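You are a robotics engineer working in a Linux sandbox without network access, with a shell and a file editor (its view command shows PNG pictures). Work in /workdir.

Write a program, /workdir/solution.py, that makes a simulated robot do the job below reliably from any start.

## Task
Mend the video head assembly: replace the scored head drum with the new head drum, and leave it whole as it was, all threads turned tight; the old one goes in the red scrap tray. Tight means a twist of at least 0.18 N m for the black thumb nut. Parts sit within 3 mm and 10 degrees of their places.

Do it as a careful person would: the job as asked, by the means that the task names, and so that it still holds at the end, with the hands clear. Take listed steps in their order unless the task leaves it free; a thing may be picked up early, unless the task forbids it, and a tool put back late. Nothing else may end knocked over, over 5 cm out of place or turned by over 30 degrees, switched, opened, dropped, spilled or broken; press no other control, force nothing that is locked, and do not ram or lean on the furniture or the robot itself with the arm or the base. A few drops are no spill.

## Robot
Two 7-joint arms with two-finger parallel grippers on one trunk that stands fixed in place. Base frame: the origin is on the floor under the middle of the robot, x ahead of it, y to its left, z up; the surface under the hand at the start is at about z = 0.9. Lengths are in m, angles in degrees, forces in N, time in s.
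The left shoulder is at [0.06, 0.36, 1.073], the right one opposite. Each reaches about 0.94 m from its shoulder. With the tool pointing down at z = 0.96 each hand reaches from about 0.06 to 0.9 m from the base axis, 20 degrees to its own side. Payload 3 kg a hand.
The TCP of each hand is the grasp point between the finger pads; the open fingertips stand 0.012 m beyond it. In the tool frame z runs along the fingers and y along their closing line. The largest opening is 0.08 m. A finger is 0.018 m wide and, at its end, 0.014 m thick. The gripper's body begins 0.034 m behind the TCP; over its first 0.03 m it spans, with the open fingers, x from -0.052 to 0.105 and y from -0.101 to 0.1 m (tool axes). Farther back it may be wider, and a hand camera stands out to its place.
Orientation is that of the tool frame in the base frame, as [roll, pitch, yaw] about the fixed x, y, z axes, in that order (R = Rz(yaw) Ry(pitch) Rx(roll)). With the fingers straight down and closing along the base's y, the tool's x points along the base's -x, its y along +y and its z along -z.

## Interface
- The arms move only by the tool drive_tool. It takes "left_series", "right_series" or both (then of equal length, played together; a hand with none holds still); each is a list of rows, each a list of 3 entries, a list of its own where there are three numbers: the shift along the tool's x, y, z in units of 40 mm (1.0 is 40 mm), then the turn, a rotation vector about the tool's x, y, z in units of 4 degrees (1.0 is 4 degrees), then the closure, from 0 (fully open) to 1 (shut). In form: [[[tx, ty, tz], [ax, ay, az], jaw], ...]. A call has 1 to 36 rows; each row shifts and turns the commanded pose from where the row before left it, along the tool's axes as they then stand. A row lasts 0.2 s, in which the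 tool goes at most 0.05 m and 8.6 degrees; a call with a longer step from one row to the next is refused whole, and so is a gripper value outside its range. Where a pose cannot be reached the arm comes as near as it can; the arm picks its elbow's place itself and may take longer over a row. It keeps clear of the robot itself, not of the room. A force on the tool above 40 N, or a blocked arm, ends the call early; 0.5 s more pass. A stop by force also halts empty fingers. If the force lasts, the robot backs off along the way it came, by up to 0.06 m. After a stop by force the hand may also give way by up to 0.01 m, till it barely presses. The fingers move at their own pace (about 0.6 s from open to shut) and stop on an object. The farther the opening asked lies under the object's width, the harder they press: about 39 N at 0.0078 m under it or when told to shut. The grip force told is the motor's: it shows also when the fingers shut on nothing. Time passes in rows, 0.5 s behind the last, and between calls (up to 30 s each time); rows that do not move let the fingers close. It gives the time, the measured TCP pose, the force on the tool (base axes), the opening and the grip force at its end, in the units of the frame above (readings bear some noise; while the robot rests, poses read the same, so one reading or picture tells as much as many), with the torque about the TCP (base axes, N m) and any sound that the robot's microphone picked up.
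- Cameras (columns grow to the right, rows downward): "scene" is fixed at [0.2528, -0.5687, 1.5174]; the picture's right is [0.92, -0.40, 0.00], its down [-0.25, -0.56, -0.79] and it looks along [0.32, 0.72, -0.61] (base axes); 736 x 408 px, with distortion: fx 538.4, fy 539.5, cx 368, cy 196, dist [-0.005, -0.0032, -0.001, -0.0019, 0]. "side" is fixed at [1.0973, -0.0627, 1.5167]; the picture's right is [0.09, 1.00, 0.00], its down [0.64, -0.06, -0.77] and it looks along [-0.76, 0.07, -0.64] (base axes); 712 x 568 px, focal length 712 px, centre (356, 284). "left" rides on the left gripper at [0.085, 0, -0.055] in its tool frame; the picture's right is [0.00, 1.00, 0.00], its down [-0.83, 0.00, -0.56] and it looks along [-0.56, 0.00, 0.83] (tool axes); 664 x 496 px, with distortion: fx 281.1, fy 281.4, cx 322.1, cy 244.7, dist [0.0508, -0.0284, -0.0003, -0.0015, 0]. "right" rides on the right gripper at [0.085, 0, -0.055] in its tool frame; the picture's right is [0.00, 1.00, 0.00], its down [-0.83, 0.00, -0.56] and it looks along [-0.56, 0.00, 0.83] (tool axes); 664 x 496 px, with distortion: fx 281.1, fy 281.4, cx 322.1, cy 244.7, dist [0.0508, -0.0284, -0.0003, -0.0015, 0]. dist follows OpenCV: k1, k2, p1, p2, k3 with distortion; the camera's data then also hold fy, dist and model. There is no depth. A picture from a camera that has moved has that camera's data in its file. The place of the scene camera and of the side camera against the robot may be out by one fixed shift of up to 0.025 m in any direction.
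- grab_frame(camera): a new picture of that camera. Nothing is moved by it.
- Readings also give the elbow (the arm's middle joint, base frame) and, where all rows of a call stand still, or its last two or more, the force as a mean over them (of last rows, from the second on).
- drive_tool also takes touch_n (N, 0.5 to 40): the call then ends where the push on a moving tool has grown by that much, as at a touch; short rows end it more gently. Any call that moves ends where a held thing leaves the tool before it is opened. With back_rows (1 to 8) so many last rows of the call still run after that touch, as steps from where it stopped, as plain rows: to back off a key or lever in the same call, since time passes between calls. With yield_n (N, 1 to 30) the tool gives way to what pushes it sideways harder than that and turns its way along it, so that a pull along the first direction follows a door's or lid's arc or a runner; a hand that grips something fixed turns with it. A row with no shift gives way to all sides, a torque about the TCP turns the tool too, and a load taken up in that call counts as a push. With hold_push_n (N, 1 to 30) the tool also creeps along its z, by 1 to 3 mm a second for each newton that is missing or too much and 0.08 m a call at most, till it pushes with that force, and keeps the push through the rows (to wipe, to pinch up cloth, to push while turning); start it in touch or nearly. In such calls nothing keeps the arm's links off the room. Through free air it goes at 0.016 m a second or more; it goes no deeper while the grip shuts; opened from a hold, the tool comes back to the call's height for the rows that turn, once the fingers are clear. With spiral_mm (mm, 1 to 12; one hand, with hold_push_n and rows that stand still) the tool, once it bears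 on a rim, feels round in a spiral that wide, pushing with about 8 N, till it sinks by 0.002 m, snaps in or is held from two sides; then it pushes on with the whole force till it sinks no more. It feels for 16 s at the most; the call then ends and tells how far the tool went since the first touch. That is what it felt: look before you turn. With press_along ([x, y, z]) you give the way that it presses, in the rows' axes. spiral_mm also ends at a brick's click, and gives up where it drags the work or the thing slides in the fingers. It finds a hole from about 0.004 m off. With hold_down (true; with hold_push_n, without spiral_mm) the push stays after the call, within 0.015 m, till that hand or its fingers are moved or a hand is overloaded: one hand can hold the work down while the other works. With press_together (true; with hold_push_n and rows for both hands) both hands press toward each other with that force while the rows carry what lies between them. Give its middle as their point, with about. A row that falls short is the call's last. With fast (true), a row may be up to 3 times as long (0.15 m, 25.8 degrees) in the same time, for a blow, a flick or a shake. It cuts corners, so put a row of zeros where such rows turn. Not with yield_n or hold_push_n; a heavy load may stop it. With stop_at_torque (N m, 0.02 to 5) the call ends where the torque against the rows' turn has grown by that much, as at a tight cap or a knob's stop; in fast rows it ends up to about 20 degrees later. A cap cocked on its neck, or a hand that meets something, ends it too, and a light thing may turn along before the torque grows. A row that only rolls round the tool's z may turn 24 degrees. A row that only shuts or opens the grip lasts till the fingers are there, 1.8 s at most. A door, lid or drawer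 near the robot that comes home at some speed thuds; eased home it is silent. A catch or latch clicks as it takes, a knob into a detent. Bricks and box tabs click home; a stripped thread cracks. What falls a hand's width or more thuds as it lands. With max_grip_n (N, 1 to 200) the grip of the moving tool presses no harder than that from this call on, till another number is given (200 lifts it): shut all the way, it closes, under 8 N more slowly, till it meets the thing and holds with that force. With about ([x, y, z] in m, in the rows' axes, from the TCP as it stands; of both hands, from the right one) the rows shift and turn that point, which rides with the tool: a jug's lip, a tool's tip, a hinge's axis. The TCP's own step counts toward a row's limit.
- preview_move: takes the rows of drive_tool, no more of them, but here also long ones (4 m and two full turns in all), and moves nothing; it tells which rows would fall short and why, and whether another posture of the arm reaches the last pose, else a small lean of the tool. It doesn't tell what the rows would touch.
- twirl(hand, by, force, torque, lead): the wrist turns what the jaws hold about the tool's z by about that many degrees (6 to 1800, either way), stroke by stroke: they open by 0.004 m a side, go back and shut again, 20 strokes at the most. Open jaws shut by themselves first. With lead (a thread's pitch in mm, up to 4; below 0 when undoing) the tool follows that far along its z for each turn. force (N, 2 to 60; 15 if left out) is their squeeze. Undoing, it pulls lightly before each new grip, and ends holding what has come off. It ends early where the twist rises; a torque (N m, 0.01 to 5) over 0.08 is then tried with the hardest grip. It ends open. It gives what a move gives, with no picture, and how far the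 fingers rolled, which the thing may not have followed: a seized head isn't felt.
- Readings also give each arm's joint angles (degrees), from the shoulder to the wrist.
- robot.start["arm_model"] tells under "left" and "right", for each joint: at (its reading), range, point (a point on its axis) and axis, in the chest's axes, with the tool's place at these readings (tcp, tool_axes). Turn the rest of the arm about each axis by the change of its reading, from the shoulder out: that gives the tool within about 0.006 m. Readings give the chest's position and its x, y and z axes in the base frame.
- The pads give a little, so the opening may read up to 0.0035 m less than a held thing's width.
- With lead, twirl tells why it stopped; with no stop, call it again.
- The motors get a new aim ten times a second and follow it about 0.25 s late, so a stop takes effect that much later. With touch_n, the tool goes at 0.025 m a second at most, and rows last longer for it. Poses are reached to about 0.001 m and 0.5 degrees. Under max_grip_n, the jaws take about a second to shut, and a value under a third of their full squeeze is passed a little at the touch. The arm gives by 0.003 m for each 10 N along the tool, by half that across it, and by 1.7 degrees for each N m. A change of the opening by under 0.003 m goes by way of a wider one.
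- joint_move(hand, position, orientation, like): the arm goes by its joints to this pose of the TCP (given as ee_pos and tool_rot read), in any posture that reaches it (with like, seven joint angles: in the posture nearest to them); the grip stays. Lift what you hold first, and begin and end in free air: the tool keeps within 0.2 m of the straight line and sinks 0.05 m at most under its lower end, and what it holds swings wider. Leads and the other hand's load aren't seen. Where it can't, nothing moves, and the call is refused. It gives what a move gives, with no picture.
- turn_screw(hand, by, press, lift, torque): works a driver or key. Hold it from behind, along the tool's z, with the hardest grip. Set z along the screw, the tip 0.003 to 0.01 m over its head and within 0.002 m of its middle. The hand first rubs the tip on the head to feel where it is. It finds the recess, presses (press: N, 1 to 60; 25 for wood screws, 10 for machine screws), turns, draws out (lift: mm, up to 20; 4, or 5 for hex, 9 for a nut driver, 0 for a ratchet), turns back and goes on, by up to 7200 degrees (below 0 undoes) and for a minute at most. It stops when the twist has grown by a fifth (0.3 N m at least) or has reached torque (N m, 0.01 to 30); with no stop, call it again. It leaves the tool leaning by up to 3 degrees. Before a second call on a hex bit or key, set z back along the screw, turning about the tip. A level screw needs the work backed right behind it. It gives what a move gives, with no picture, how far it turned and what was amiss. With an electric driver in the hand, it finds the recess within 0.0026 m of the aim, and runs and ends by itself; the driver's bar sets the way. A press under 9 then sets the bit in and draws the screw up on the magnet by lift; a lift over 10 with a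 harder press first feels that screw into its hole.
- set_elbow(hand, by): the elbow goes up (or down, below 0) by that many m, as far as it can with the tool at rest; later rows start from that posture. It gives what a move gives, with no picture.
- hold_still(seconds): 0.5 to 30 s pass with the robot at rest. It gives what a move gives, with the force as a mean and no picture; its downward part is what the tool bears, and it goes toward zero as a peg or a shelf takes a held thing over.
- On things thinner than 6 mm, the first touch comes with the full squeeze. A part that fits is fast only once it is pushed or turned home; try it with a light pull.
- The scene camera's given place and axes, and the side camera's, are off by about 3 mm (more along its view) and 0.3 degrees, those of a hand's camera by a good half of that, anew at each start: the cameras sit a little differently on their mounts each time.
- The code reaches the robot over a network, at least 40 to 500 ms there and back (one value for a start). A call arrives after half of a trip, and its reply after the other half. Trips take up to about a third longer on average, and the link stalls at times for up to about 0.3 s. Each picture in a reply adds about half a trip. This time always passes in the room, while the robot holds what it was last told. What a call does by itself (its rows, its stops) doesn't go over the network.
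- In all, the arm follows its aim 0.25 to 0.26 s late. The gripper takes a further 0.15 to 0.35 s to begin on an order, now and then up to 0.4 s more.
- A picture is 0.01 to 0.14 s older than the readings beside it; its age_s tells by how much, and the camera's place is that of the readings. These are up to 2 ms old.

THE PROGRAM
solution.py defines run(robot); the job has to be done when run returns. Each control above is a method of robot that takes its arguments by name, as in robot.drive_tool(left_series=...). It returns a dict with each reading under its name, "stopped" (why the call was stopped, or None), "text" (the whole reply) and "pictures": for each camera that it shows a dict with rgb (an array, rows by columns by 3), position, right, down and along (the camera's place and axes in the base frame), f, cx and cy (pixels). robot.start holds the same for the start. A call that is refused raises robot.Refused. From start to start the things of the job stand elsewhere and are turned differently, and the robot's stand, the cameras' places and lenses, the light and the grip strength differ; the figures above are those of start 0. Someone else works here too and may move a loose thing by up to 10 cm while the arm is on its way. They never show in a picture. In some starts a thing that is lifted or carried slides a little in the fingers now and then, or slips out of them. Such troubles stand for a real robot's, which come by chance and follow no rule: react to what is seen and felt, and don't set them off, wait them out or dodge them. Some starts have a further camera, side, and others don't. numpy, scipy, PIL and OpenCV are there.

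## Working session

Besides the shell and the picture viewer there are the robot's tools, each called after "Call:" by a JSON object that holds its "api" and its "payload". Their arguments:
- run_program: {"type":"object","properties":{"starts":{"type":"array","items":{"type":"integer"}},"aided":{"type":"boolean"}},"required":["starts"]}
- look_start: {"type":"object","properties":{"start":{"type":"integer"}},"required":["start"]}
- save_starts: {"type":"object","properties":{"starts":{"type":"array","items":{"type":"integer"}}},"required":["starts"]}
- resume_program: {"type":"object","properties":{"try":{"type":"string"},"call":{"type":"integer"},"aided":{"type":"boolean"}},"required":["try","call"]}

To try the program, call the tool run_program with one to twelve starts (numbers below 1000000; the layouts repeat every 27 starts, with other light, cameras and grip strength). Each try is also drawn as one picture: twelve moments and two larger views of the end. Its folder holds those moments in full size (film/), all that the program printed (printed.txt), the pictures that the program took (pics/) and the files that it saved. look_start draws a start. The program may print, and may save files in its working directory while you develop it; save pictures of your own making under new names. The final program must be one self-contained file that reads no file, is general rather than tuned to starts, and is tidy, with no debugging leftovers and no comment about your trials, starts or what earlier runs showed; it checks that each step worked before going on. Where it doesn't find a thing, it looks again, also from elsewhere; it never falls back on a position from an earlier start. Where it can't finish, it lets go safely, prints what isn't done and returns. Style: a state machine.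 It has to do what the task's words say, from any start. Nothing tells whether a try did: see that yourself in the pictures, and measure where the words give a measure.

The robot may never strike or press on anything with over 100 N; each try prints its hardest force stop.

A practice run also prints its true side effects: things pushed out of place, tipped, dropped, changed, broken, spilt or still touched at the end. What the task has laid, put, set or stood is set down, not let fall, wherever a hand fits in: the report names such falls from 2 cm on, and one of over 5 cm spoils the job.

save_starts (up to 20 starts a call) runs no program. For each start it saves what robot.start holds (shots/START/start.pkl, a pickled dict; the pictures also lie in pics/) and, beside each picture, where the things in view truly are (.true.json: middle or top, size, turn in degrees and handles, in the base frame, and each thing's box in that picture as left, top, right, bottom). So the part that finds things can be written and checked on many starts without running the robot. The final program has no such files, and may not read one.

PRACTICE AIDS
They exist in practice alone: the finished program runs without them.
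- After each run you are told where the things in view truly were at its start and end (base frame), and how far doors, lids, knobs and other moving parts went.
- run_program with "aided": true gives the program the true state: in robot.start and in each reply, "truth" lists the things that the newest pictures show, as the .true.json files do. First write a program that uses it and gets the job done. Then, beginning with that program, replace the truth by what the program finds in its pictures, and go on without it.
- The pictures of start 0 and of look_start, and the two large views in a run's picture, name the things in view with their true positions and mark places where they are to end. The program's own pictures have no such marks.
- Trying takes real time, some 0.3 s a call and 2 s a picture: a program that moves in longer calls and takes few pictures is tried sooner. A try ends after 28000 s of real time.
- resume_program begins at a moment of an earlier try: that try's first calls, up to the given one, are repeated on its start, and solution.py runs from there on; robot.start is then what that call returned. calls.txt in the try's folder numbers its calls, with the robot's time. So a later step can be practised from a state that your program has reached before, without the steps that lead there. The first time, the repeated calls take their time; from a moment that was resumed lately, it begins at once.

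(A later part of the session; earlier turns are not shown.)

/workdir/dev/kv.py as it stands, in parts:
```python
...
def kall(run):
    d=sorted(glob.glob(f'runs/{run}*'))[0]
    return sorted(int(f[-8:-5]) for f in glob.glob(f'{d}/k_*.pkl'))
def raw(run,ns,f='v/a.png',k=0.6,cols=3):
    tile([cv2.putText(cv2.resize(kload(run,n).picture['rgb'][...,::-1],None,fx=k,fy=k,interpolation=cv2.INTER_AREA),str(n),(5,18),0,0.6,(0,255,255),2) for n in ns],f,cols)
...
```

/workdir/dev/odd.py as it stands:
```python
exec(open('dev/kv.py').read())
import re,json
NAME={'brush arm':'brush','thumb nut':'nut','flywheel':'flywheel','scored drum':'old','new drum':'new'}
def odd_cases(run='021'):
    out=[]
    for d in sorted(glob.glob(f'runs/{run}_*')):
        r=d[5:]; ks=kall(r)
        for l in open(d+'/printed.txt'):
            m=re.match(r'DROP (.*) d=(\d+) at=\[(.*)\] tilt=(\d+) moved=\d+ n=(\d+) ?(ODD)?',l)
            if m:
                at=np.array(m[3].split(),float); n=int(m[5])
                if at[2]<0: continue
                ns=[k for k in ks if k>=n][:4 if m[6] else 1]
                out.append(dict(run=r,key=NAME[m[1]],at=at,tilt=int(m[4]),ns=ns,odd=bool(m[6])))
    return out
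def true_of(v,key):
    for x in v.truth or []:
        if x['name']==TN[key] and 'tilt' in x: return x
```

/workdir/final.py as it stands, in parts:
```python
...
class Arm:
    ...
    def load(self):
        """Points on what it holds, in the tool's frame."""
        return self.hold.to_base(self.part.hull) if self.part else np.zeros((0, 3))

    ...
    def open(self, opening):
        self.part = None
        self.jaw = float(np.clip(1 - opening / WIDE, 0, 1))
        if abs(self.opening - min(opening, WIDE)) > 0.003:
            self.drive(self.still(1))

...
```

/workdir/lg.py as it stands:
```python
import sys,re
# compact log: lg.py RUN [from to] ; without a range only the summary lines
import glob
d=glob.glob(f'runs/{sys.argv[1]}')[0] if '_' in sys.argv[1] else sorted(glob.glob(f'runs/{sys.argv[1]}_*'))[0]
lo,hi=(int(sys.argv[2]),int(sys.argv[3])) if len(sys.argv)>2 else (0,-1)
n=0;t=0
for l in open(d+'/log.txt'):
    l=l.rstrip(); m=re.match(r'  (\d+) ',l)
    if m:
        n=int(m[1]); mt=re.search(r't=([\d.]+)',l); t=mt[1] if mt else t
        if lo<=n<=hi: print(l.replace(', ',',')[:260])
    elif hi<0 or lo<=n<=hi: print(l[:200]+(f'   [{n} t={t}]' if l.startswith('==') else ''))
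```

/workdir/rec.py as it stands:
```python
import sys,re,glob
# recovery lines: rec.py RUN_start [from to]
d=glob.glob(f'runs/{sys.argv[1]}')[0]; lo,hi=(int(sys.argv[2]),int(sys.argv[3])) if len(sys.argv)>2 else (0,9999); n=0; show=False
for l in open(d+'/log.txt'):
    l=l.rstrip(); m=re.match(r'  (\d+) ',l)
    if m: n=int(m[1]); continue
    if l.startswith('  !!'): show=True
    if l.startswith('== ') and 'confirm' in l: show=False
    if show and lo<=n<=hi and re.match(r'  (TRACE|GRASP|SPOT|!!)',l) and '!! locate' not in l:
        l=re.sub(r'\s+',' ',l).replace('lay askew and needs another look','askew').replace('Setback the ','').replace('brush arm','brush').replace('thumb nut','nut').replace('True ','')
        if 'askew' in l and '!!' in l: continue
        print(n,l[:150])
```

```bash
cd /workdir && python3 rec.py 022_start39 | head -40; echo; python3 rec.py 022_start27 | tail -45
```

```text
22  !! park: Setback INJECTED drop of the brush
36  TRACE brush bench askew=err=[-0.2 -0.3 0. ] yaw=-0.5 lean=180.0/180 at=[-130.8 -18.6 9.5]
36  GRASP left [642.4 234.9 919.5] yaw=-60 tilt=30 cost=5.80
44  SPOT left [672.9 295.5 915.7] yaw=-60 tilt=-49 cost=0.61
58  TRACE brush bench askew=err=[-0.9 -0.1 0. ] yaw=-155.4 lean=89.6/90 at=[-194.7 13.7 9.5]
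58  GRASP left [671. 297.5 919.5] yaw=-60 tilt=-40 cost=4.91
67  SPOT left [703.8 313.5 922.3] yaw=-60 tilt=-55 cost=0.71
82  TRACE brush bench askew=err=[-0.7 -0.5 -0.5] yaw=174.3 lean=89.3/90 at=[-211.8 44.6 9. ]
82  GRASP left [700.2 317.3 919. ] yaw=-60 tilt=-40 cost=4.92
90  SPOT left [655.5 297.9 921.2] yaw=-60 tilt=-54 cost=0.68
105  TRACE brush bench askew=err=[ 0.1 -0.7 -0.5] yaw=3.2 lean=89.4/90 at=[-199.9 -4. 9.1]
105  GRASP left [653. 301.1 919.1] yaw=-60 tilt=-40 cost=4.92
115  SPOT left [703.3 314.4 922.3] yaw=-60 tilt=-55 cost=0.69
130  TRACE brush bench askew=err=[-0.4 -0.8 -0.3] yaw=154.5 lean=89.5/90 at=[-212.3 44.9 9.2]
130  GRASP left [700.5 317.9 919.2] yaw=-60 tilt=-40 cost=4.90
136  SPOT left [703.3 314.3 922.3] yaw=-60 tilt=-55 cost=0.69
151  TRACE brush bench askew=err=[-0.7 -1.1 -0.2] yaw=-175.7 lean=89.5/90 at=[-212.1 44.6 9.3]
151  GRASP left [700.2 317.6 919.3] yaw=-60 tilt=-40 cost=4.88
159  SPOT left [703.3 314.1 922.3] yaw=-60 tilt=-55 cost=0.73
174  TRACE brush bench askew=err=[-0.9 -0.5 -0.6] yaw=159.5 lean=89.2/90 at=[-212.8 44.5 8.9]
174  GRASP left [700. 318.4 918.9] yaw=-60 tilt=-40 cost=4.91
181  SPOT left [703.3 314.2 922.3] yaw=-60 tilt=-55 cost=0.71
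196  TRACE brush bench askew=err=[-0.2 -0.9 -1. ] yaw=-172.6 lean=89.2/90 at=[-212.3 45. 8.5]
196  GRASP left [700.6 317.9 918.5] yaw=-60 tilt=-40 cost=4.91
202  SPOT left [703.4 314. 922.3] yaw=-60 tilt=-55 cost=0.71
217  TRACE brush bench askew=err=[-0. -0.8 -0.4] yaw=-171.3 lean=89.3/90 at=[-212.5 44.2 9.1]
217  GRASP left [699.8 318. 919.1] yaw=-60 tilt=-40 cost=4.91
226  SPOT left [703.5 313.9 921.2] yaw=-60 tilt=-54 cost=0.73
241  TRACE brush bench askew=err=[-0.5 -0.3 -0.1] yaw=-157.5 lean=89.4/90 at=[-212.9 44.7 9.4]
241  GRASP left [700.3 318.4 919.4] yaw=-60 tilt=-40 cost=4.92
248  SPOT left [703.6 313.7 922.3] yaw=-60 tilt=-55 cost=0.71
263  TRACE brush bench askew=err=[-0.5 -1.3 -0.1] yaw=-130.7 lean=89.6/90 at=[-211.7 44.6 9.4]
263  GRASP left [700.3 317.3 919.4] yaw=-60 tilt=-40 cost=4.92
272  !! pick_up: brush slipped out of the fingers
279  TRACE brush bench askew=err=[-0.7 -0.8 -0.3] yaw=-179.1 lean=89.4/90 at=[-212.5 42.6 9.2]
279  GRASP left [698.2 317.9 919.2] yaw=-60 tilt=-40 cost=4.94
285  SPOT left [703.4 314.1 921.2] yaw=-60 tilt=-54 cost=0.73
300  TRACE brush bench askew=err=[-0.1 -1.1 -1.1] yaw=166.9 lean=89.0/90 at=[-213.2 45.3 8.4]
300  GRASP left [700.8 318.8 918.4] yaw=-60 tilt=-40 cost=4.88
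307  SPOT left [703.5 313.9 922.3] yaw=-60 tilt=-55 cost=0.69

149  TRACE nut bench askew=False err=[ 0.5 -0. 0. ] yaw=106.2 lean=0.0/0 at=[ 96. -41.2 8.6]
149  GRASP right [599.3 -20.3 981.5] yaw=25 tilt=0 cost=1.03
160  SPOT right [ 715.6 -560.2 917.1] yaw=25 tilt=-0 cost=1.66
169  GRASP right [599.4 -20.6 965.5] yaw=25 tilt=0 cost=0.56
179  !! scrap: Setback INJECTED drop of the scored drum
187  TRACE scored drum bench askew=err=[ 0.9 0.6 -0.8] yaw=56.7 lean=30.3/29 at=[73.8 35.6 19.2]
187  GRASP right [ 599.1 -106.5 923.2] yaw=66 tilt=-5 cost=2.04
198  SPOT right [ 541.3 -193.8 916. ] yaw=126 tilt=-35 cost=2.03
211  TRACE scored drum bench askew=False err=[ 0.9 -0.7 0. ] yaw=-40.1 lean=0.0/0 at=[180.6 19.9 8. ]
211  GRASP right [ 541.9 -192.7 915.5] yaw=-50 tilt=0 cost=0.04
229  GRASP right [557.2 144.5 915.5] yaw=74 tilt=0 cost=0.25
260  !! install: Setback INJECTED drop of the flywheel
273  TRACE flywheel bench askew=err=[0.3 0.8 0. ] yaw=133.5 lean=0.0/0 at=[61.1 40.9 24. ]
273  GRASP right [611.3 -93.2 934. ] yaw=114 tilt=5 cost=1.42
281  SPOT right [572. 176.1 916.4] yaw=114 tilt=5 cost=0.60
297  TRACE flywheel bench askew=False err=[0.7 0.5 0. ] yaw=125.4 lean=0.0/0 at=[-166.7 -106.4 6. ]
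297  GRASP left [573.7 175.5 915.5] yaw=-2 tilt=0 cost=0.22
314  !! install: flywheel does not go down to its seat
366  !! pick_up: left hand met something on its way down
366  GRASP left [677.7 -55.6 915.5] yaw=-100 tilt=-25 cost=69.51
373  !! pick_up: left hand met something on its way down
373  GRASP left [677.9 -55.5 915.5] yaw=-100 tilt=-25 cost=74.55
380  !! pick_up: left hand met something on its way down
380  GRASP right [678. -55.5 915.5] yaw=80 tilt=25 cost=78.44
389  !! pick_up: right hand met something on its way down
389  GRASP left [677.9 -55.7 915.5] yaw=-100 tilt=-25 cost=80.49
398  !! pick_up: left hand met something on its way down
398  GRASP right [677.7 -55.9 915.5] yaw=80 tilt=20 cost=81.78
406  !! pick_up: right hand met something on its way down
406  GRASP right [677.4 -55.3 915.5] yaw=81 tilt=20 cost=84.84
413  !! pick_up: right hand met something on its way down
413  GRASP left [677.3 -55.4 915.5] yaw=-99 tilt=-25 cost=85.57
422  !! pick_up: left hand met something on its way down
422  GRASP left [677.8 -56. 915.5] yaw=-100 tilt=-5 cost=87.94
429  !! pick_up: left hand met something on its way down
429  GRASP left [677.8 -55.6 915.5] yaw=-100 tilt=-25 cost=89.52
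436  !! pick_up: left hand met something on its way down
436  GRASP right [677.8 -55.3 915.5] yaw=80 tilt=25 cost=92.44
444  !! pick_up: right hand met something on its way down
444  GRASP left [677.4 -55.5 915.5] yaw=-99 tilt=-5 cost=94.08
453  !! pick_up: left hand met something on its way down
453  GRASP right [677.7 -55.2 915.5] yaw=81 tilt=0 cost=96.74
461  !! pick_up: right hand met something on its way down
461  GRASP right [677.6 -55.8 915.5] yaw=81 tilt=20 cost=92.78
468  !! pick_up: right hand met something on its way down
```

```bash
cd /workdir && cat dev/kv.py dev/ob.py; ls runs | tail -30; ls runs/022_start27 | head -20; ls runs/022_start27/film
```

```text
import pickle,time,sys,glob,copy
exec(open('final.py').read())
np.set_printoptions(precision=1,suppress=True,linewidth=200)
src=open('dev/tv.py').read(); exec(src[src.index('def overlay'):])
KEY={'stand':'stand','scrap tray':'tray','new drum':'new','scored drum':'old','flywheel':'flywheel','thumb nut':'nut','brush arm':'brush'}
def kload(run,n):
    d=sorted(glob.glob(f'runs/{run}*'))[0]; f=glob.glob(f'{d}/k_{n:03d}?.pkl')[0]
    p,r,t,m,th=pickle.load(open(f,'rb')); p['rgb']=cv2.imdecode(p['rgb'],1); h='left' if f[-5]=='l' else 'right'
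    v=View(p,m,r[h+'_gripper_width']); v.hand=h; v.r=r; v.truth=t; T=make_things()
    for k,(place,pose) in th.items():
        T[KEY[k]].place=place; T[KEY[k]].pose=pose and Pose(*pose)
    v.T=T; v.tool=Arm(None,h,r).pose
    return v
def kall(run):
    d=sorted(glob.glob(f'runs/{run}*'))[0]
    return sorted(int(f[-8:-5]) for f in glob.glob(f'{d}/k_*.pkl'))
def raw(run,ns,f='v/a.png',k=0.6,cols=3):
    tile([cv2.putText(cv2.resize(kload(run,n).picture['rgb'][...,::-1],None,fx=k,fy=k,interpolation=cv2.INTER_AREA),str(n),(5,18),0,0.6,(0,255,255),2) for n in ns],f,cols)
TN={'stand':'video head stand','tray':'red scrap tray','new':'new head drum','old':'scored head drum','flywheel':'brass flywheel disc','nut':'black thumb nut','brush':'orange brush arm'}
CEN={'stand':[-0.003,0,0.046],'brush':[0.0235,0,0.01],'tray':[0,0,0.012],'nut':[0,0,0.007],'new':[0,0,.008],'old':[0,0,.008],'flywheel':[0,0,.006]}
def truepose(v,k):
    for x in v.truth or []:
        if x['name']==TN[k] and 'centre' in x and 'tilt' in x:
            p=Pose.upright(x['centre']-turned(x['yaw'])@CEN[k],x['yaw']); p.tilt=x['tilt']; return p
def wide(v): 
    w=View(v.picture,v.mount,v.r[v.hand+'_gripper_width']+0.014); return w
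exec(open('dev/odd.py').read())
def views_of(c):
    vs=[kload(c['run'],n) for n in c['ns']]; x=next(filter(None,(true_of(v,c['key']) for v in vs[::-1])),None)
    T=vs[0].T; st=T['stand']
    riders=[p for p in T.values() if p.place=='stand' and p is not T[c['key']]]
    model=st.shapes[2:]+[s.raised(p.seat[2],p.seat[0]) for p in riders for s in p.shapes]
    for v in vs: v.screen=(model,st.pose,0)
    return vs,x,T
def crop(v,c,r=60,k=2.4):
    u,w=v.project(np.array(c,float)).astype(int); im=cv2.copyMakeBorder(v.picture['rgb'][...,::-1],r,r,r,r,0)
    u=np.clip(u,0,663); w=np.clip(w,0,495)
    return cv2.resize(im[w:w+2*r,u:u+2*r],None,fx=k,fy=k,interpolation=cv2.INTER_CUBIC)
def perches(T,key,centre,radius):
    room=Room(); room.free[:]=True
    h=Room.widened(room.heights([t for t in T.values() if t.place not in('lost','hand') and t is not T[key]]),0.03)
    near=span(room.ground-centre)<radius
    return np.vstack([room.ground[near&(z<h+0.04)]+z*UP for z in np.arange(0.006,0.115,0.005)])
020_start2
020_start26
020_start3
020_start4
020_start6
020_start7
020_start8
020_start9
021_start11
021_start12
021_start13
021_start14
021_start15
021_start16
021_start17
021_start18
021_start19
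021_start20
022_start27
022_start28
022_start32
022_start38
022_start39
022_start40
022_start41
022_start42
022_start43
022_start44
022_start45
022_start46
calls.txt
film
film.png
k_002l.pkl
k_003r.pkl
k_005l.pkl
k_006r.pkl
k_009l.pkl
k_011l.pkl
k_013l.pkl
k_016l.pkl
k_026r.pkl
k_028r.pkl
k_030r.pkl
k_032r.pkl
k_034r.pkl
k_036r.pkl
k_038r.pkl
k_040r.pkl
k_042r.pkl
00_0s.png
01_39s.png
02_60s.png
03_98s.png
04_247s.png
05_362s.png
06_440s.png
07_548s.png
08_686s.png
09_853s.png
10_1054s.png
11_1287s.png
```

```bash
cd /workdir && python3 rec.py 022_start27 | head -16; python3 lg.py 022_start27 352 374; python3 - <<'E'
exec(open('dev/kv.py').read())
ns=[n for n in kall('022_start27') if 355<=n<=380]; print(ns); raw('022_start27',ns[:6])
E
```

```text
22  !! park: Setback INJECTED drop of the brush
42  TRACE brush bench askew=False err=[-0. -1.7 0. ] yaw=-0.4 lean=0.0/0 at=[-0.5 86.4 10.5]
42  GRASP right [599.3 -20.4 993.5] yaw=95 tilt=0 cost=1.02
55  SPOT right [ 540. -160. 916.] yaw=180 tilt=-0 cost=1.69
56  !! park: Setback INJECTED drop of the nut
64  TRACE nut bench askew=err=[ 0.6 -0. -0.3] yaw=86.4 lean=180.0/0 at=[74.9 32.8 5.1]
64  GRASP right [ 595.7 -106.1 915.1] yaw=66 tilt=15 cost=7.51
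71  SPOT right [ 532.7 -158.8 922.3] yaw=171 tilt=-55 cost=1.81
84  TRACE nut bench askew=err=[ 1.4 -0.4 -0.3] yaw=139.1 lean=180.0/0 at=[150. 19. 5.1]
84  GRASP right [ 553.4 -164.4 917.1] yaw=-24 tilt=25 cost=5.93
95  SPOT right [ 538.7 -180.1 917.8] yaw=96 tilt=-51 cost=2.05
108  TRACE nut bench askew=err=[ 0.4 -0.5 -0.6] yaw=-0.7 lean=88.9/90 at=[176. 14.3 12.4]
108  GRASP right [ 538.3 -185.9 916.4] yaw=-84 tilt=15 cost=1.59
115  SPOT right [ 539.7 -172.8 915.7] yaw=96 tilt=-49 cost=2.21
128  TRACE nut bench askew=err=[ 0.3 0. -0.3] yaw=37.0 lean=180.0/0 at=[161.6 12.1 5.1]
128  GRASP right [ 542.3 -172. 917.1] yaw=-54 tilt=25 cost=5.90
  352 t=1091.9 drive left_=1 max_g=50 p=[0.5991,-0.0209,0.9945] r=[-179.8,0.0,107.4] F=[-0.9,1.0,1.7] w=0.0247
  353 t=1093.1 drive left_=3 p=[0.5991,-0.0209,0.9945] r=[-179.8,0.0,105.7] F=[1.3,-1.7,0.2] w=0.0247
  354 t=1094.3 drive left_=3 p=[0.599,-0.0209,0.9945] r=[-179.9,0.0,103.7] F=[1.2,-1.0,0.3] w=0.0247
  355 t=1095.5 drive left_=3 p=[0.599,-0.0209,0.9945] r=[-179.9,0.0,102.1] F=[0.5,-1.2,0.2] w=0.0247
  356 t=1096.7 drive left_=3 p=[0.599,-0.0209,0.9945] r=[-179.9,0.0,100.0] F=[-2.0,1.3,0.0] w=0.0247
  357 t=1097.9 drive left_=3 p=[0.5989,-0.0208,0.9945] r=[-180.0,0.0,97.9] F=[-2.0,-2.0,1.9] w=0.0247
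  358 t=1099.1 drive left_=1 p=[0.5998,-0.0202,0.994] r=[180.0,0.0,97.3] F=[0.4,0.3,-0.9] w=0.0374
  359 t=1100.5 drive left_=4 p=[0.5989,-0.0206,1.0364] r=[180.0,0.0,97.3] F=[0.1,-0.8,0.8] w=0.0374
== confirm thumb nut   [359 t=1100.5]
  360 look left
  LOC stand 0.77/745 err=[ 0.2 -1.1  0. ] yaw=0.0 lean=0.0/0
  SITS thumb nut True 0.97/68 err=[ 0.3 -2.1 -2.7] yaw=-155.4 lean=0.0/0
== pick_up brush arm   [360 t=1100.5]
  GRASP left [677.9 -56.5 915.5] yaw=-99 tilt=-25 cost=60.48
  361 t=1102.9 drive left_=6 p=[0.6791,-0.0556,1.0217] r=[-179.9,-24.6,80.7] F=[0.0,0.3,0.9] w=0.0374
  362 t=1104.3 drive left_=4 p=[0.6768,-0.0573,0.9581] r=[179.9,-25.4,80.6] F=[-0.4,0.2,0.3] w=0.0374
  363 look left
  LOC brush arm 0.99/151 err=[-0.3 -0.8  0. ] yaw=-0.6 lean=0.0/0
  364 t=1105.6 drive left_=1 p=[0.6783,-0.055,0.9506] r=[-179.8,-24.9,80.4] F=[-0.1,0.5,0.8] w=0.0374
  365 t=1107.5 drive left_=8 touch=5 p=[0.6779,-0.0556,0.9317] r=[-179.8,-24.9,80.4] F=[2.3,-0.5,-0.6] w=0.037 stopped in row 6 (left hand): the force on the tool changed by as much as was asked; the commanded pose now lies on the row's line,as far along as th
  366 t=1108.5 drive left_=2 p=[0.6773,-0.0553,0.9613] r=[179.7,-25.0,80.3] F=[1.1,-0.4,0.4] w=0.0374
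  !! pick_up: Setback the left hand met something on its way down
== pick_up brush arm   [366 t=1108.5]
  GRASP left [677.7 -55.6 915.5] yaw=-100 tilt=-25 cost=69.51
  367 t=1109.6 drive left_=2 p=[0.6773,-0.0551,1.005] r=[179.7,-25.0,80.2] F=[0.7,0.4,-0.3] w=0.0374
  368 t=1110.4 drive left_=1 p=[0.6778,-0.0561,1.0052] r=[-179.6,-24.9,80.5] F=[-0.9,-0.1,-0.2] w=0.0374
  369 t=1111.6 drive left_=3 p=[0.6781,-0.0556,0.9611] r=[179.7,-25.2,80.4] F=[0.0,-0.8,1.5] w=0.0374
  370 look left
  LOC brush arm 0.98/151 err=[-0.  -0.6  0. ] yaw=-0.7 lean=0.0/0
  371 t=1112.8 drive left_=1 p=[0.6781,-0.0558,0.9501] r=[180.0,-24.8,80.2] F=[0.0,-0.4,-0.7] w=0.0374
  372 t=1114.5 drive left_=7 touch=5 p=[0.6781,-0.0554,0.9318] r=[-180.0,-24.7,80.3] F=[3.1,-2.6,-1.1] w=0.0371 stopped in row 6 (left hand): the force on the tool changed by as much as was asked; the commanded pose now lies on the row's line,as far along as t
  373 t=1115.5 drive left_=2 p=[0.6763,-0.0548,0.9614] r=[-179.6,-24.9,80.1] F=[0.5,-0.2,-0.2] w=0.0377
  !! pick_up: Setback the left hand met something on its way down
== pick_up brush arm   [373 t=1115.5]
  GRASP left [677.9 -55.5 915.5] yaw=-100 tilt=-25 cost=74.55
  374 t=1116.6 drive left_=2 p=[0.676,-0.055,1.0036] r=[179.6,-25.0,80.4] F=[0.3,-0.5,-0.2] w=0.0377
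[360, 363, 370, 377]
```

View /workdir/v/a.png

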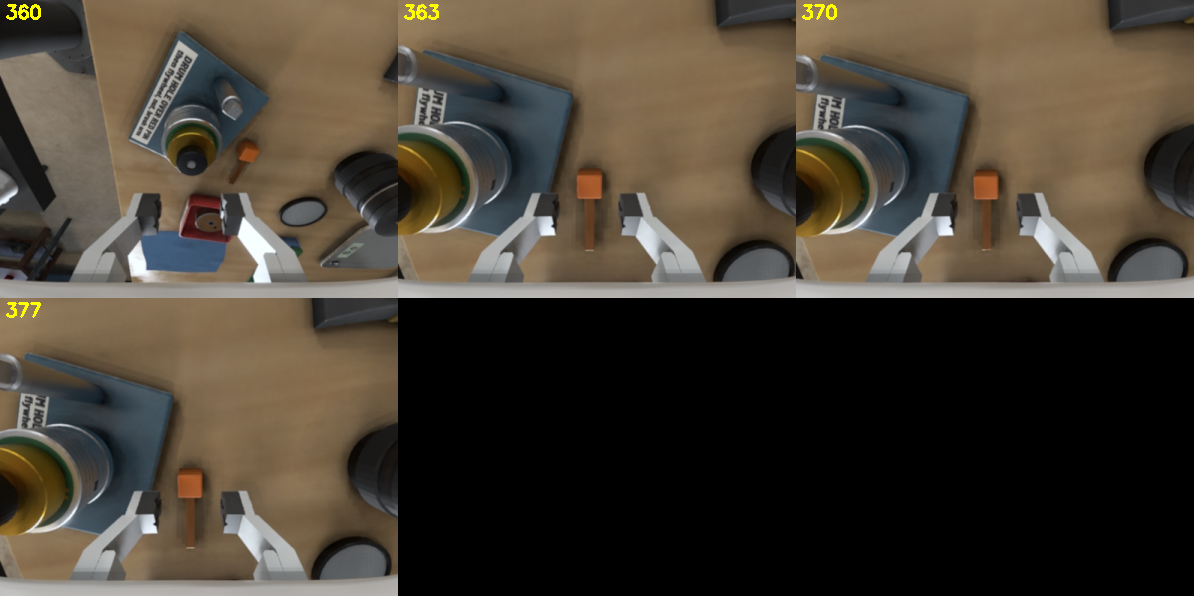

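```bash
cd /workdir && for s in 28 32 46; do echo "# $s"; python3 rec.py 022_start$s | grep -A2 -E "TRACE brush" | grep -v '^--' | cut -c1-110 | sed 's/err=\[[^]]*\]//' | head -36; done
```

```text
# 28
37  TRACE brush bench askew= yaw=145.6 lean=89.5/90 at=[ -99.8 -101.6 9.1]
37  GRASP left [690. 234.3 919.1] yaw=66 tilt=-40 cost=5.19
45  SPOT left [686.8 262.3 922.3] yaw=66 tilt=-55 cost=0.50
58  TRACE brush bench askew= yaw=-164.1 lean=89.3/90 at=[-121.1 -111.4 8.5]
58  GRASP left [685.2 257.2 918.5] yaw=66 tilt=-40 cost=4.97
65  SPOT left [686.9 262.6 922.3] yaw=66 tilt=-55 cost=0.50
78  TRACE brush bench askew= yaw=-158.9 lean=89.4/90 at=[-120. -108.4 8.5]
78  GRASP left [687.4 255.6 918.5] yaw=72 tilt=-40 cost=5.03
85  SPOT left [686.1 262.3 921.3] yaw=72 tilt=-54 cost=0.56
98  TRACE brush bench askew= yaw=-71.5 lean=89.6/90 at=[-122.9 -111. 8. ]
98  GRASP left [685.5 259. 918. ] yaw=72 tilt=-40 cost=5.23
106  SPOT left [687.9 262.1 922.3] yaw=57 tilt=-55 cost=0.56
119  TRACE brush bench askew= yaw=-167.5 lean=89.2/90 at=[-122.2 -111. 9.4]
119  GRASP left [681.7 250.2 921.4] yaw=-120 tilt=-50 cost=2.13
126  SPOT left [689.3 265.1 918.9] yaw=-120 tilt=30 cost=0.50
140  TRACE brush bench askew=False  yaw=0.2 lean=0.0/0 at=[-125.8 -110.4 10.5]
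140  GRASP left [765.2 110.4 993.5] yaw=47 tilt=0 cost=1.09
153  SPOT left [764.1 384. 916.4] yaw=73 tilt=-0 cost=0.88
336  TRACE brush bench askew=False  yaw=0.5 lean=0.0/0 at=[-177.3 -43.2 10.5]
336  GRASP left [762. 292.1 915.5] yaw=64 tilt=0 cost=0.04
# 32
39  TRACE brush bench askew= yaw=-0.2 lean=180.0/180 at=[-148. 5.9 9.5]
39  GRASP left [696.9 340. 919.5] yaw=-96 tilt=30 cost=5.75
46  SPOT left [664.4 374.6 915.7] yaw=-111 tilt=-49 cost=0.67
64  TRACE brush bench askew= yaw=52.5 lean=90.1/90 at=[-306. 60.6 9.1]
64  GRASP left [761.8 489.1 919.1] yaw=-114 tilt=-40 cost=5.27
73  SPOT left [681.1 393.6 922.3] yaw=-114 tilt=-55 cost=0.62
88  TRACE brush bench askew= yaw=-0.1 lean=180.0/180 at=[-232.1 -2.7 9.5]
88  GRASP left [694.9 424.5 919.5] yaw=66 tilt=30 cost=5.72
96  SPOT left [720.2 377.3 957. ] yaw=66 tilt=-65 cost=0.54
115  TRACE brush bench askew=False  yaw=0.1 lean=0.0/0 at=[-228.3 34.7 10.5]
115  GRASP left [679.6 192.9 993.5] yaw=56 tilt=0 cost=1.12
127  SPOT left [668. 496. 916.9] yaw=86 tilt=-0 cost=0.92
# 46
36  TRACE brush bench askew= yaw=43.1 lean=89.9/90 at=[-236.3 86.3 10.6]
36  GRASP left [658.2 185.4 920.6] yaw=-210 tilt=-40 cost=5.24
46  SPOT left [613.8 112. 922.3] yaw=-180 tilt=-55 cost=0.67
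59  TRACE brush bench askew= yaw=127.0 lean=89.8/90 at=[-181. 27. 10.1]
59  GRASP left [618.7 112. 920.1] yaw=-180 tilt=-40 cost=5.14
66  SPOT left [612.8 112. 922.3] yaw=-180 tilt=-55 cost=0.55
79  TRACE brush bench askew= yaw=-53.4 lean=89.8/90 at=[-181.1 26.5 10.2]
79  GRASP left [618.2 111.9 920.2] yaw=-180 tilt=-40 cost=5.14
88  SPOT left [613.4 112. 922.3] yaw=-180 tilt=-55 cost=0.55
101  TRACE brush bench askew= yaw=117.1 lean=89.8/90 at=[-180.3 26.7 9.9]
101  GRASP left [618.6 111.2 919.9] yaw=-180 tilt=-40 cost=5.17
108  SPOT left [612.9 112. 922.3] yaw=-180 tilt=-55 cost=0.55
121  TRACE brush bench askew= yaw=-160.8 lean=89.7/90 at=[-180.5 26.6 9.4]
121  GRASP left [618.4 111.4 919.4] yaw=-180 tilt=-40 cost=5.16
132  SPOT left [612.6 112. 921.2] yaw=-180 tilt=-54 cost=0.55
145  TRACE brush bench askew= yaw=165.0 lean=89.8/90 at=[-180.1 25.5 10.1]
145  GRASP left [626.5 111.1 922.1] yaw=6 tilt=-55 cost=4.49
155  SPOT left [608.8 110.8 917.7] yaw=6 tilt=29 cost=0.55
168  TRACE brush bench askew=False  yaw=-0.5 lean=0.0/0 at=[-181.4 23.4 10.5]
168  GRASP left [654.6 -68.3 993.5] yaw=-122 tilt=0 cost=0.98
181  SPOT left [668. 64. 917.1] yaw=39 tilt=-0 cost=2.06
```

```bash
cd /workdir && for s in 38 42 44 45; do echo "# $s"; python3 rec.py 022_start$s | cut -c1-120 | head -24; done
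```

```text
# 38
46  !! park: nut slipped out of the fingers
54  TRACE False nut lost askew=False err=[45.7 21. 57.9] yaw=1.0 lean=0.6/180 at=[-138.1 -9.8 66.5]
67  TRACE False nut lost askew=False err=[45.7 21. 57.9] yaw=1.0 lean=0.6/180 at=[-138.1 -9.8 66.5]
79  TRACE nut bench askew=err=[-0.5 -0.1 -0.3] yaw=-116.9 lean=180.0/180 at=[-116.3 -55.7 5.1]
79  GRASP left [686.5 142.9 917.1] yaw=-30 tilt=25 cost=6.22
89  SPOT left [628.1 279.9 917.8] yaw=-45 tilt=-51 cost=0.93
102  TRACE nut bench askew=err=[-0.9 -0.5 -0.1] yaw=0.7 lean=88.9/90 at=[-261.1 -119.3 12.9]
102  GRASP left [625. 288.7 916.9] yaw=-48 tilt=20 cost=1.46
109  SPOT left [638.6 285.1 915.7] yaw=-48 tilt=-49 cost=0.85
122  TRACE nut bench askew=False err=[-0.7 -0.2 0. ] yaw=-164.8 lean=0.0/0 at=[-256.4 -105. 8.6]
122  GRASP left [740.4 25.9 981.5] yaw=49 tilt=0 cost=1.01
133  SPOT left [732.9 241. 916.1] yaw=49 tilt=-0 cost=0.78
140  GRASP right [740.2 26.1 965.5] yaw=79 tilt=0 cost=2.87
149  GRASP right [740.1 26.2 965.5] yaw=80 tilt=0 cost=1.95
166  GRASP left [644.9 162.7 915.5] yaw=-95 tilt=0 cost=1.00
181  !! install: Setback INJECTED drop of the new drum
195  TRACE new drum bench askew=False err=[-0.2 -0.3 0. ] yaw=-0.3 lean=0.0/0 at=[-111.1 -90.2 8. ]
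195  GRASP left [650.8 137.7 915.5] yaw=-86 tilt=0 cost=0.05
252  !! install: Setback INJECTED drop of the nut
266  TRACE nut bench askew=err=[ 0.4 -0.2 -0.3] yaw=137.2 lean=180.0/0 at=[-134.9 -88.7 5.1]
266  GRASP left [653.4 161.8 917.1] yaw=-108 tilt=25 cost=5.85
276  SPOT left [597.6 86. 917.8] yaw=-123 tilt=-51 cost=0.60
289  TRACE nut bench askew=err=[ 0. 0.3 -1.1] yaw=2.4 lean=90.1/90 at=[ -58.4 -135.8 11.9]
289  GRASP left [605.2 85.9 915.9] yaw=60 tilt=20 cost=1.38
# 42
24  !! park: Setback INJECTED drop of the brush
37  TRACE False brush lost askew=False err=[478. 33.6 965.2] yaw=74.6 lean=0.4/90 at=[-122.3 -35.2 98.8]
49  TRACE False brush lost askew=False err=[478. 33.6 965.2] yaw=74.6 lean=0.4/90 at=[-122.3 -35.2 98.8]
61  TRACE False brush lost askew=False err=[478. 33.6 965.2] yaw=74.6 lean=0.4/90 at=[-122.3 -35.2 98.8]
73  TRACE brush bench askew=err=[523.1 -40. 954. ] yaw=-127.2 lean=79.5/90 at=[ -4. -11.8 68.8]
73  GRASP left [741. 46.8 980.8] yaw=-78 tilt=-10 cost=49.17
78  !! pick_up: left hand met something on its way down
91  TRACE False brush lost askew=err=[523.1 -40. 954. ] yaw=-127.2 lean=79.5/90 at=[ -4. -11.8 68.8]
104  TRACE brush bench askew=err=[522.3 -38.6 948.1] yaw=-122.7 lean=90.1/90 at=[-13.5 -8.6 58.4]
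104  GRASP right [743.7 56.8 970.4] yaw=84 tilt=10 cost=72.26
112  GRASP left [743.7 56.8 970.4] yaw=-96 tilt=0 cost=75.14
120  !! pick_up: left hand met something on its way down
134  TRACE brush bench askew=err=[682.3 151.2 873.9] yaw=-116.7 lean=92.4/90 at=[-150.3 183.3 10.3]
134  !! grasp_for: Unfinished the brush is out of reach
134  !! pick_up: Unfinished the brush is out of reach
# 44
23  !! park: Setback INJECTED drop of the brush
37  TRACE brush bench askew=err=[ 0.6 -1.2 0.3] yaw=153.1 lean=89.5/90 at=[-63.7 -20.4 27.8]
37  GRASP left [738. 28.7 937.8] yaw=-210 tilt=-50 cost=6.47
46  SPOT left [629.1 64. 919.2] yaw=-180 tilt=29 cost=0.72
53  !! park: left hand does not get to its place
53  SPOT left [629.1 64.5 919.2] yaw=-177 tilt=29 cost=0.62
59  !! park: left hand does not get to its place
59  SPOT left [629.1 64.6 919.2] yaw=-176 tilt=29 cost=0.64
65  !! park: left hand does not get to its place
65  SPOT left [629.1 64.8 919.2] yaw=-175 tilt=29 cost=0.70
71  !! park: left hand does not get to its place
71  SPOT left [629. 65. 919.2] yaw=-174 tilt=29 cost=0.72
77  !! park: left hand does not get to its place
77  SPOT left [629. 78.7 919.2] yaw=-188 tilt=29 cost=0.71
83  !! park: left hand does not get to its place
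83  SPOT left [629. 78.8 919.2] yaw=-188 tilt=29 cost=0.69
89  !! park: left hand does not get to its place
89  SPOT left [629. 78.9 919.2] yaw=-187 tilt=29 cost=0.63
95  !! park: left hand does not get to its place
95  SPOT left [629. 79. 919.2] yaw=-186 tilt=29 cost=0.59
101  !! park: left hand does not get to its place
101  SPOT left [629.1 79.1 919.2] yaw=-186 tilt=29 cost=0.59
107  !! park: left hand does not get to its place
107  SPOT left [629.1 79.1 919.2] yaw=-185 tilt=29 cost=0.59
# 45
25  !! park: Setback INJECTED drop of the brush
32  TRACE brush bench askew=err=[-0.7 0.1 0. ] yaw=0.8 lean=180.0/180 at=[-144.8 -8.6 9.5]
32  GRASP left [594.2 113.3 919.5] yaw=6 tilt=30 cost=5.70
43  SPOT left [628.7 131.4 918.9] yaw=21 tilt=-52 cost=0.86
56  TRACE brush bench askew=err=[-0.3 0.5 -1.9] yaw=-0.8 lean=84.3/90 at=[-153.4 17.5 9.1]
56  GRASP left [621.3 129.3 913.1] yaw=-72 tilt=0 cost=5.04
66  SPOT left [619.7 128.9 928.2] yaw=-72 tilt=20 cost=0.80
80  TRACE brush bench askew=err=[ 0.6 0.4 -1.5] yaw=-0.6 lean=84.4/90 at=[-152.7 15. 9.6]
80  GRASP left [619.1 127.9 913.6] yaw=-72 tilt=0 cost=5.23
91  !! pick_up: fingers did not close on the brush
104  TRACE brush bench askew=err=[ 0.3 0.8 -1.2] yaw=0.3 lean=85.3/90 at=[-223.8 84. 9.5]
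104  GRASP left [669.9 215. 917.5] yaw=-6 tilt=20 cost=1.73
111  SPOT left [628.3 131.7 915.7] yaw=24 tilt=-49 cost=0.92
124  TRACE brush bench askew=False err=[-0.6 0.4 0. ] yaw=0.6 lean=0.0/0 at=[-160.1 25.1 10.5]
124  GRASP left [647.5 -22.8 993.5] yaw=-114 tilt=0 cost=1.04
136  SPOT left [ 588. -176. 916.5] yaw=22 tilt=-0 cost=1.38
143  GRASP left [646.9 -22.5 981.5] yaw=-73 tilt=0 cost=1.03
154  SPOT left [651.9 96.3 916.9] yaw=-73 tilt=-0 cost=2.71
156  !! park: Setback INJECTED drop of the flywheel
163  TRACE flywheel bench askew=False err=[-0.5 -0.2 0. ] yaw=-88.9 lean=0.0/180 at=[-130.1 28.1 6. ]
163  GRASP right [646.4 -22.9 965.5] yaw=86 tilt=0 cost=1.52
171  GRASP right [646.8 -22.8 965.5] yaw=106 tilt=0 cost=0.55
188  GRASP left [789.4 128.1 915.5] yaw=10 tilt=0 cost=1.14
193  !! pick_up: new drum has turned
```

```bash
cd /workdir && echo "# 38"; python3 rec.py 022_start38 289 600 | cut -c1-120 | head -22; echo "# 45"; python3 rec.py 022_start45 193 600| cut -c1-120 | head -18; echo "# 44"; python3 lg.py 022_start44 46 52; echo "# 32";  python3 lg.py 022_start32 88 101 | cut -c1-200
```

```text
# 38
289  TRACE nut bench askew=err=[ 0. 0.3 -1.1] yaw=2.4 lean=90.1/90 at=[ -58.4 -135.8 11.9]
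289  GRASP left [605.2 85.9 915.9] yaw=60 tilt=20 cost=1.38
297  SPOT left [654. 179.4 915.7] yaw=60 tilt=-49 cost=0.54
299  !! park: nut slipped out of the fingers
312  TRACE nut bench askew=err=[-0.1 0.2 -0.3] yaw=98.6 lean=180.0/180 at=[-184.7 -52.8 5.1]
312  GRASP left [689.9 211.2 917.1] yaw=60 tilt=25 cost=5.90
321  SPOT left [658.1 186.4 917.8] yaw=60 tilt=-51 cost=0.53
334  TRACE nut bench askew=err=[-0. 0.1 -0.9] yaw=-178.9 lean=90.3/90 at=[-151.8 -88. 12.1]
334  GRASP left [654.2 178.7 916.1] yaw=-120 tilt=-45 cost=1.53
342  SPOT left [621.9 147.4 915.8] yaw=-120 tilt=28 cost=0.51
356  TRACE nut bench askew=False err=[-0.7 0.3 0. ] yaw=-53.9 lean=0.0/0 at=[-120.9 -122.6 8.6]
356  GRASP left [619.3 148.3 915.5] yaw=47 tilt=0 cost=0.04
369  !! install: nut slipped out of the fingers
383  TRACE nut bench askew=err=[ 0.1 -0.6 -1.2] yaw=179.7 lean=89.7/90 at=[-77.8 -65.8 11.8]
383  GRASP left [671.5 102.1 923.8] yaw=-150 tilt=-50 cost=32.43
389  !! pick_up: left hand met something on its way down
397  TRACE nut bench askew=err=[ 0.3 -0.5 -1.3] yaw=-0.5 lean=89.8/90 at=[-77.8 -65.7 11.7]
397  GRASP right [671.7 102.1 923.7] yaw=210 tilt=-50 cost=35.10
406  !! pick_up: right hand met something on its way down
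414  TRACE nut bench askew=err=[ 0.3 -0.7 -1.4] yaw=179.8 lean=89.7/90 at=[-77.6 -65.7 11.6]
414  GRASP left [671.7 102. 923.6] yaw=-150 tilt=-55 cost=37.36
420  !! pick_up: left hand met something on its way down
# 45
193  !! pick_up: new drum has turned
193  GRASP left [789.1 127.6 915.5] yaw=6 tilt=0 cost=0.21
205  !! install: Setback INJECTED drop of the new drum
221  TRACE new drum bench askew=err=[-0.7 0.6 -0.9] yaw=-137.2 lean=33.4/32 at=[-17.4 102.6 21.1]
221  GRASP right [740.3 27.1 933.1] yaw=90 tilt=5 cost=5.53
231  SPOT right [ 700.8 -176.8 924.4] yaw=135 tilt=32 cost=0.93
244  TRACE new drum bench askew=False err=[-0.9 0.4 0. ] yaw=-0.6 lean=0.0/0 at=[161.3 7.6 8. ]
244  GRASP right [ 699.1 -175.6 915.5] yaw=27 tilt=0 cost=0.20
325  !! pick_up: brush has turned
325  GRASP left [623.6 142.9 915.5] yaw=-80 tilt=0 cost=1.00
338  SPOT left [620. 127.9 914.9] yaw=-80 tilt=-0 cost=0.80
345  !! regrasp: brush needs another grasp
345  GRASP left [618.2 127.9 915.5] yaw=-81 tilt=0 cost=0.00
355  SPOT left [620. 128. 915.1] yaw=-80 tilt=-0 cost=0.80
362  !! regrasp: brush needs another grasp
362  GRASP left [618.7 127.5 915.5] yaw=-81 tilt=0 cost=0.00
373  SPOT left [620.2 127.1 916. ] yaw=-80 tilt=-0 cost=0.80
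380  !! regrasp: brush needs another grasp
# 44
  46 t=110.4 drive left_=12 touch=15 p=[0.7376,0.028,0.9836] r=[-179.6,-50.0,-30.4] F=[-0.3,0.4,0.4] w=0.0198
== park brush arm   [46 t=110.4]
  SPOT left [629.1  64.  919.2] yaw=-180 tilt=29 cost=0.72
  47 t=112.2 drive left_=2 p=[0.738,0.0271,1.025] r=[179.9,-50.0,-30.1] F=[0.0,0.2,-1.2] w=0.0198
  48 t=113.4 drive left_=13 p=[0.7336,0.0369,1.0255] r=[-179.8,-45.3,-28.5] F=[0.9,-0.5,-0.4] w=0.0198 left hand out of reach,approached as far as the arm can: row 1 (row 1: joint 6 at its end (1 is at the shoulder); short by 0.003 m and 2.0 degrees)
  49 t=114.3 drive left_=11 p=[0.732,0.0377,1.0242] r=[180.0,-43.9,-27.9] F=[-0.4,0.1,0.3] w=0.0198 left hand out of reach,approached as far as the arm can: row 1 (row 1: joint 6 at its end (1 is at the shoulder); short by 0.009 m and 6.0 degrees)
  50 t=115.2 drive left_=11 p=[0.7299,0.0376,1.0235] r=[179.8,-43.3,-27.3] F=[0.1,0.0,-0.6] w=0.0198 left hand out of reach,approached as far as the arm can: row 1 (row 1: joint 5,6 at its end (1 is at the shoulder); short by 0.008 m and 6.0 degrees)
  51 t=116.1 drive left_=11 p=[0.7285,0.0383,1.0239] r=[179.8,-43.3,-27.3] F=[-0.2,-0.1,0.1] w=0.0198 left hand out of reach,approached as far as the arm can: row 1 (row 1: joint 5,6 at its end (1 is at the shoulder); short by 0.008 m and 7.0 degrees)
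  52 t=117.0 drive left_=11 p=[0.728,0.038,1.0242] r=[179.9,-42.7,-27.3] F=[0.1,-0.3,0.4] w=0.0198 left hand out of reach,approached as far as the arm can: row 1 (row 1: joint 5,6 at its end (1 is at the shoulder); short by 0.008 m and 7.0 degrees)
# 32
  88 look left
  FALLEN 0.91/441 err=[ 0.9  0.3 -0.1] yaw=-0.3 lean=178.9/180
  TRACE True brush arm bench askew=True err=[0.7 0.3 0. ] yaw=-0.1 lean=180.0/180 at=[-232.1   -2.7    9.5]
== pick_up brush arm   [88 t=186.7]
  GRASP left [694.9 424.5 919.5] yaw=66 tilt=30 cost=5.72
  89 t=200.8 drive left_=1 p=[0.6805,0.391,1.0601] r=[179.8,-0.1,-87.4] F=[0.3,0.2,-0.2] w=0.0375
  90 t=203.2 drive left_=8 p=[0.6955,0.4246,0.9732] r=[-179.8,30.4,-113.9] F=[-0.4,1.1,0.1] w=0.0375
  91 t=204.0 drive left_=1 p=[0.6949,0.4247,0.9649] r=[-180.0,30.0,-114.0] F=[0.1,0.7,-0.7] w=0.0375
  92 t=204.8 drive left_=1 p=[0.695,0.4249,0.9545] r=[179.9,30.0,-113.9] F=[0.3,0.7,0.9] w=0.0375
  93 t=207.0 drive left_=8 touch=5 p=[0.6945,0.4249,0.9189] r=[179.9,30.0,-114.0] F=[0.0,-0.5,0.1] w=0.0375
  94 t=207.8 drive left_=1 p=[0.6945,0.4248,0.9192] r=[179.9,30.0,-114.0] F=[-0.4,-0.2,0.1] w=0.0375
  95 t=209.3 drive left_=1 max_g=30 p=[0.6946,0.424,0.9197] r=[-180.0,30.0,-114.1] F=[0.3,0.3,-0.4] w=0.0197
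  96 t=212.3 drive left_=12 touch=15 p=[0.6949,0.4243,0.9646] r=[-180.0,30.0,-114.1] F=[-0.3,0.7,0.4] w=0.0197
== park brush arm   [96 t=212.3]
  SPOT left [720.2 377.3 957. ] yaw=66 tilt=-65 cost=0.54
  97 t=216.1 drive left_=13 p=[0.7199,0.378,1.002] r=[-179.1,-65.3,-114.9] F=[0.0,0.4,-0.4] w=0.0197
  98 t=218.3 drive left_=8 touch=4 p=[0.72,0.3773,0.9651] r=[179.8,-65.0,-113.9] F=[-0.6,0.2,0.1] w=0.0197
  99 t=220.1 drive left_=9 touch=3 p=[0.72,0.3776,0.9565] r=[179.7,-65.1,-113.8] F=[0.3,-1.1,1.1] w=0.0197 stopped in row 6 (left hand): the force on the tool changed by as much as was asked; the comm
  100 t=221.1 drive left_=1 p=[0.72,0.3776,0.9565] r=[179.7,-65.1,-113.9] F=[-0.4,-0.7,-0.4] w=0.0317
  101 t=222.7 drive left_=5 p=[0.7287,0.3978,0.967] r=[179.7,-65.0,-113.9] F=[-0.5,-0.2,1.2] w=0.0317
```

```bash
cd /workdir && python3 - <<'E'
import pickle,glob,numpy as np
np.set_printoptions(precision=3,suppress=True,linewidth=200)
s=pickle.load(open(sorted(glob.glob('shots/*/start.pkl'))[0],'rb'))
for h in ('left','right'):
    m=s['arm_model'][h]
    print(m.keys() if isinstance(m,dict) else type(m))
    for j in m['joints']: print(j)
    print(m['tcp'])
E
grep -h "joint [0-9,]* at its end" runs/02*/log.txt | sed 's/.*row [0-9]*: //' | cut -c1-24 | sort | uniq -c; grep -c "out of reach" runs/02*/log.txt | grep -v ":0"
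```

```text
dict_keys(['at', 'range', 'point', 'axis', 'slides', 'tcp', 'tool_axes'])
      2 joint 6 at its end (1 is
runs/021_start13/log.txt:2
runs/021_start14/log.txt:3
runs/021_start18/log.txt:5
runs/022_start40/log.txt:2
runs/022_start42/log.txt:2
runs/022_start44/log.txt:96Traceback (most recent call last):
  File "<stdin>", line 7, in <module>
KeyError: 'joints'
```

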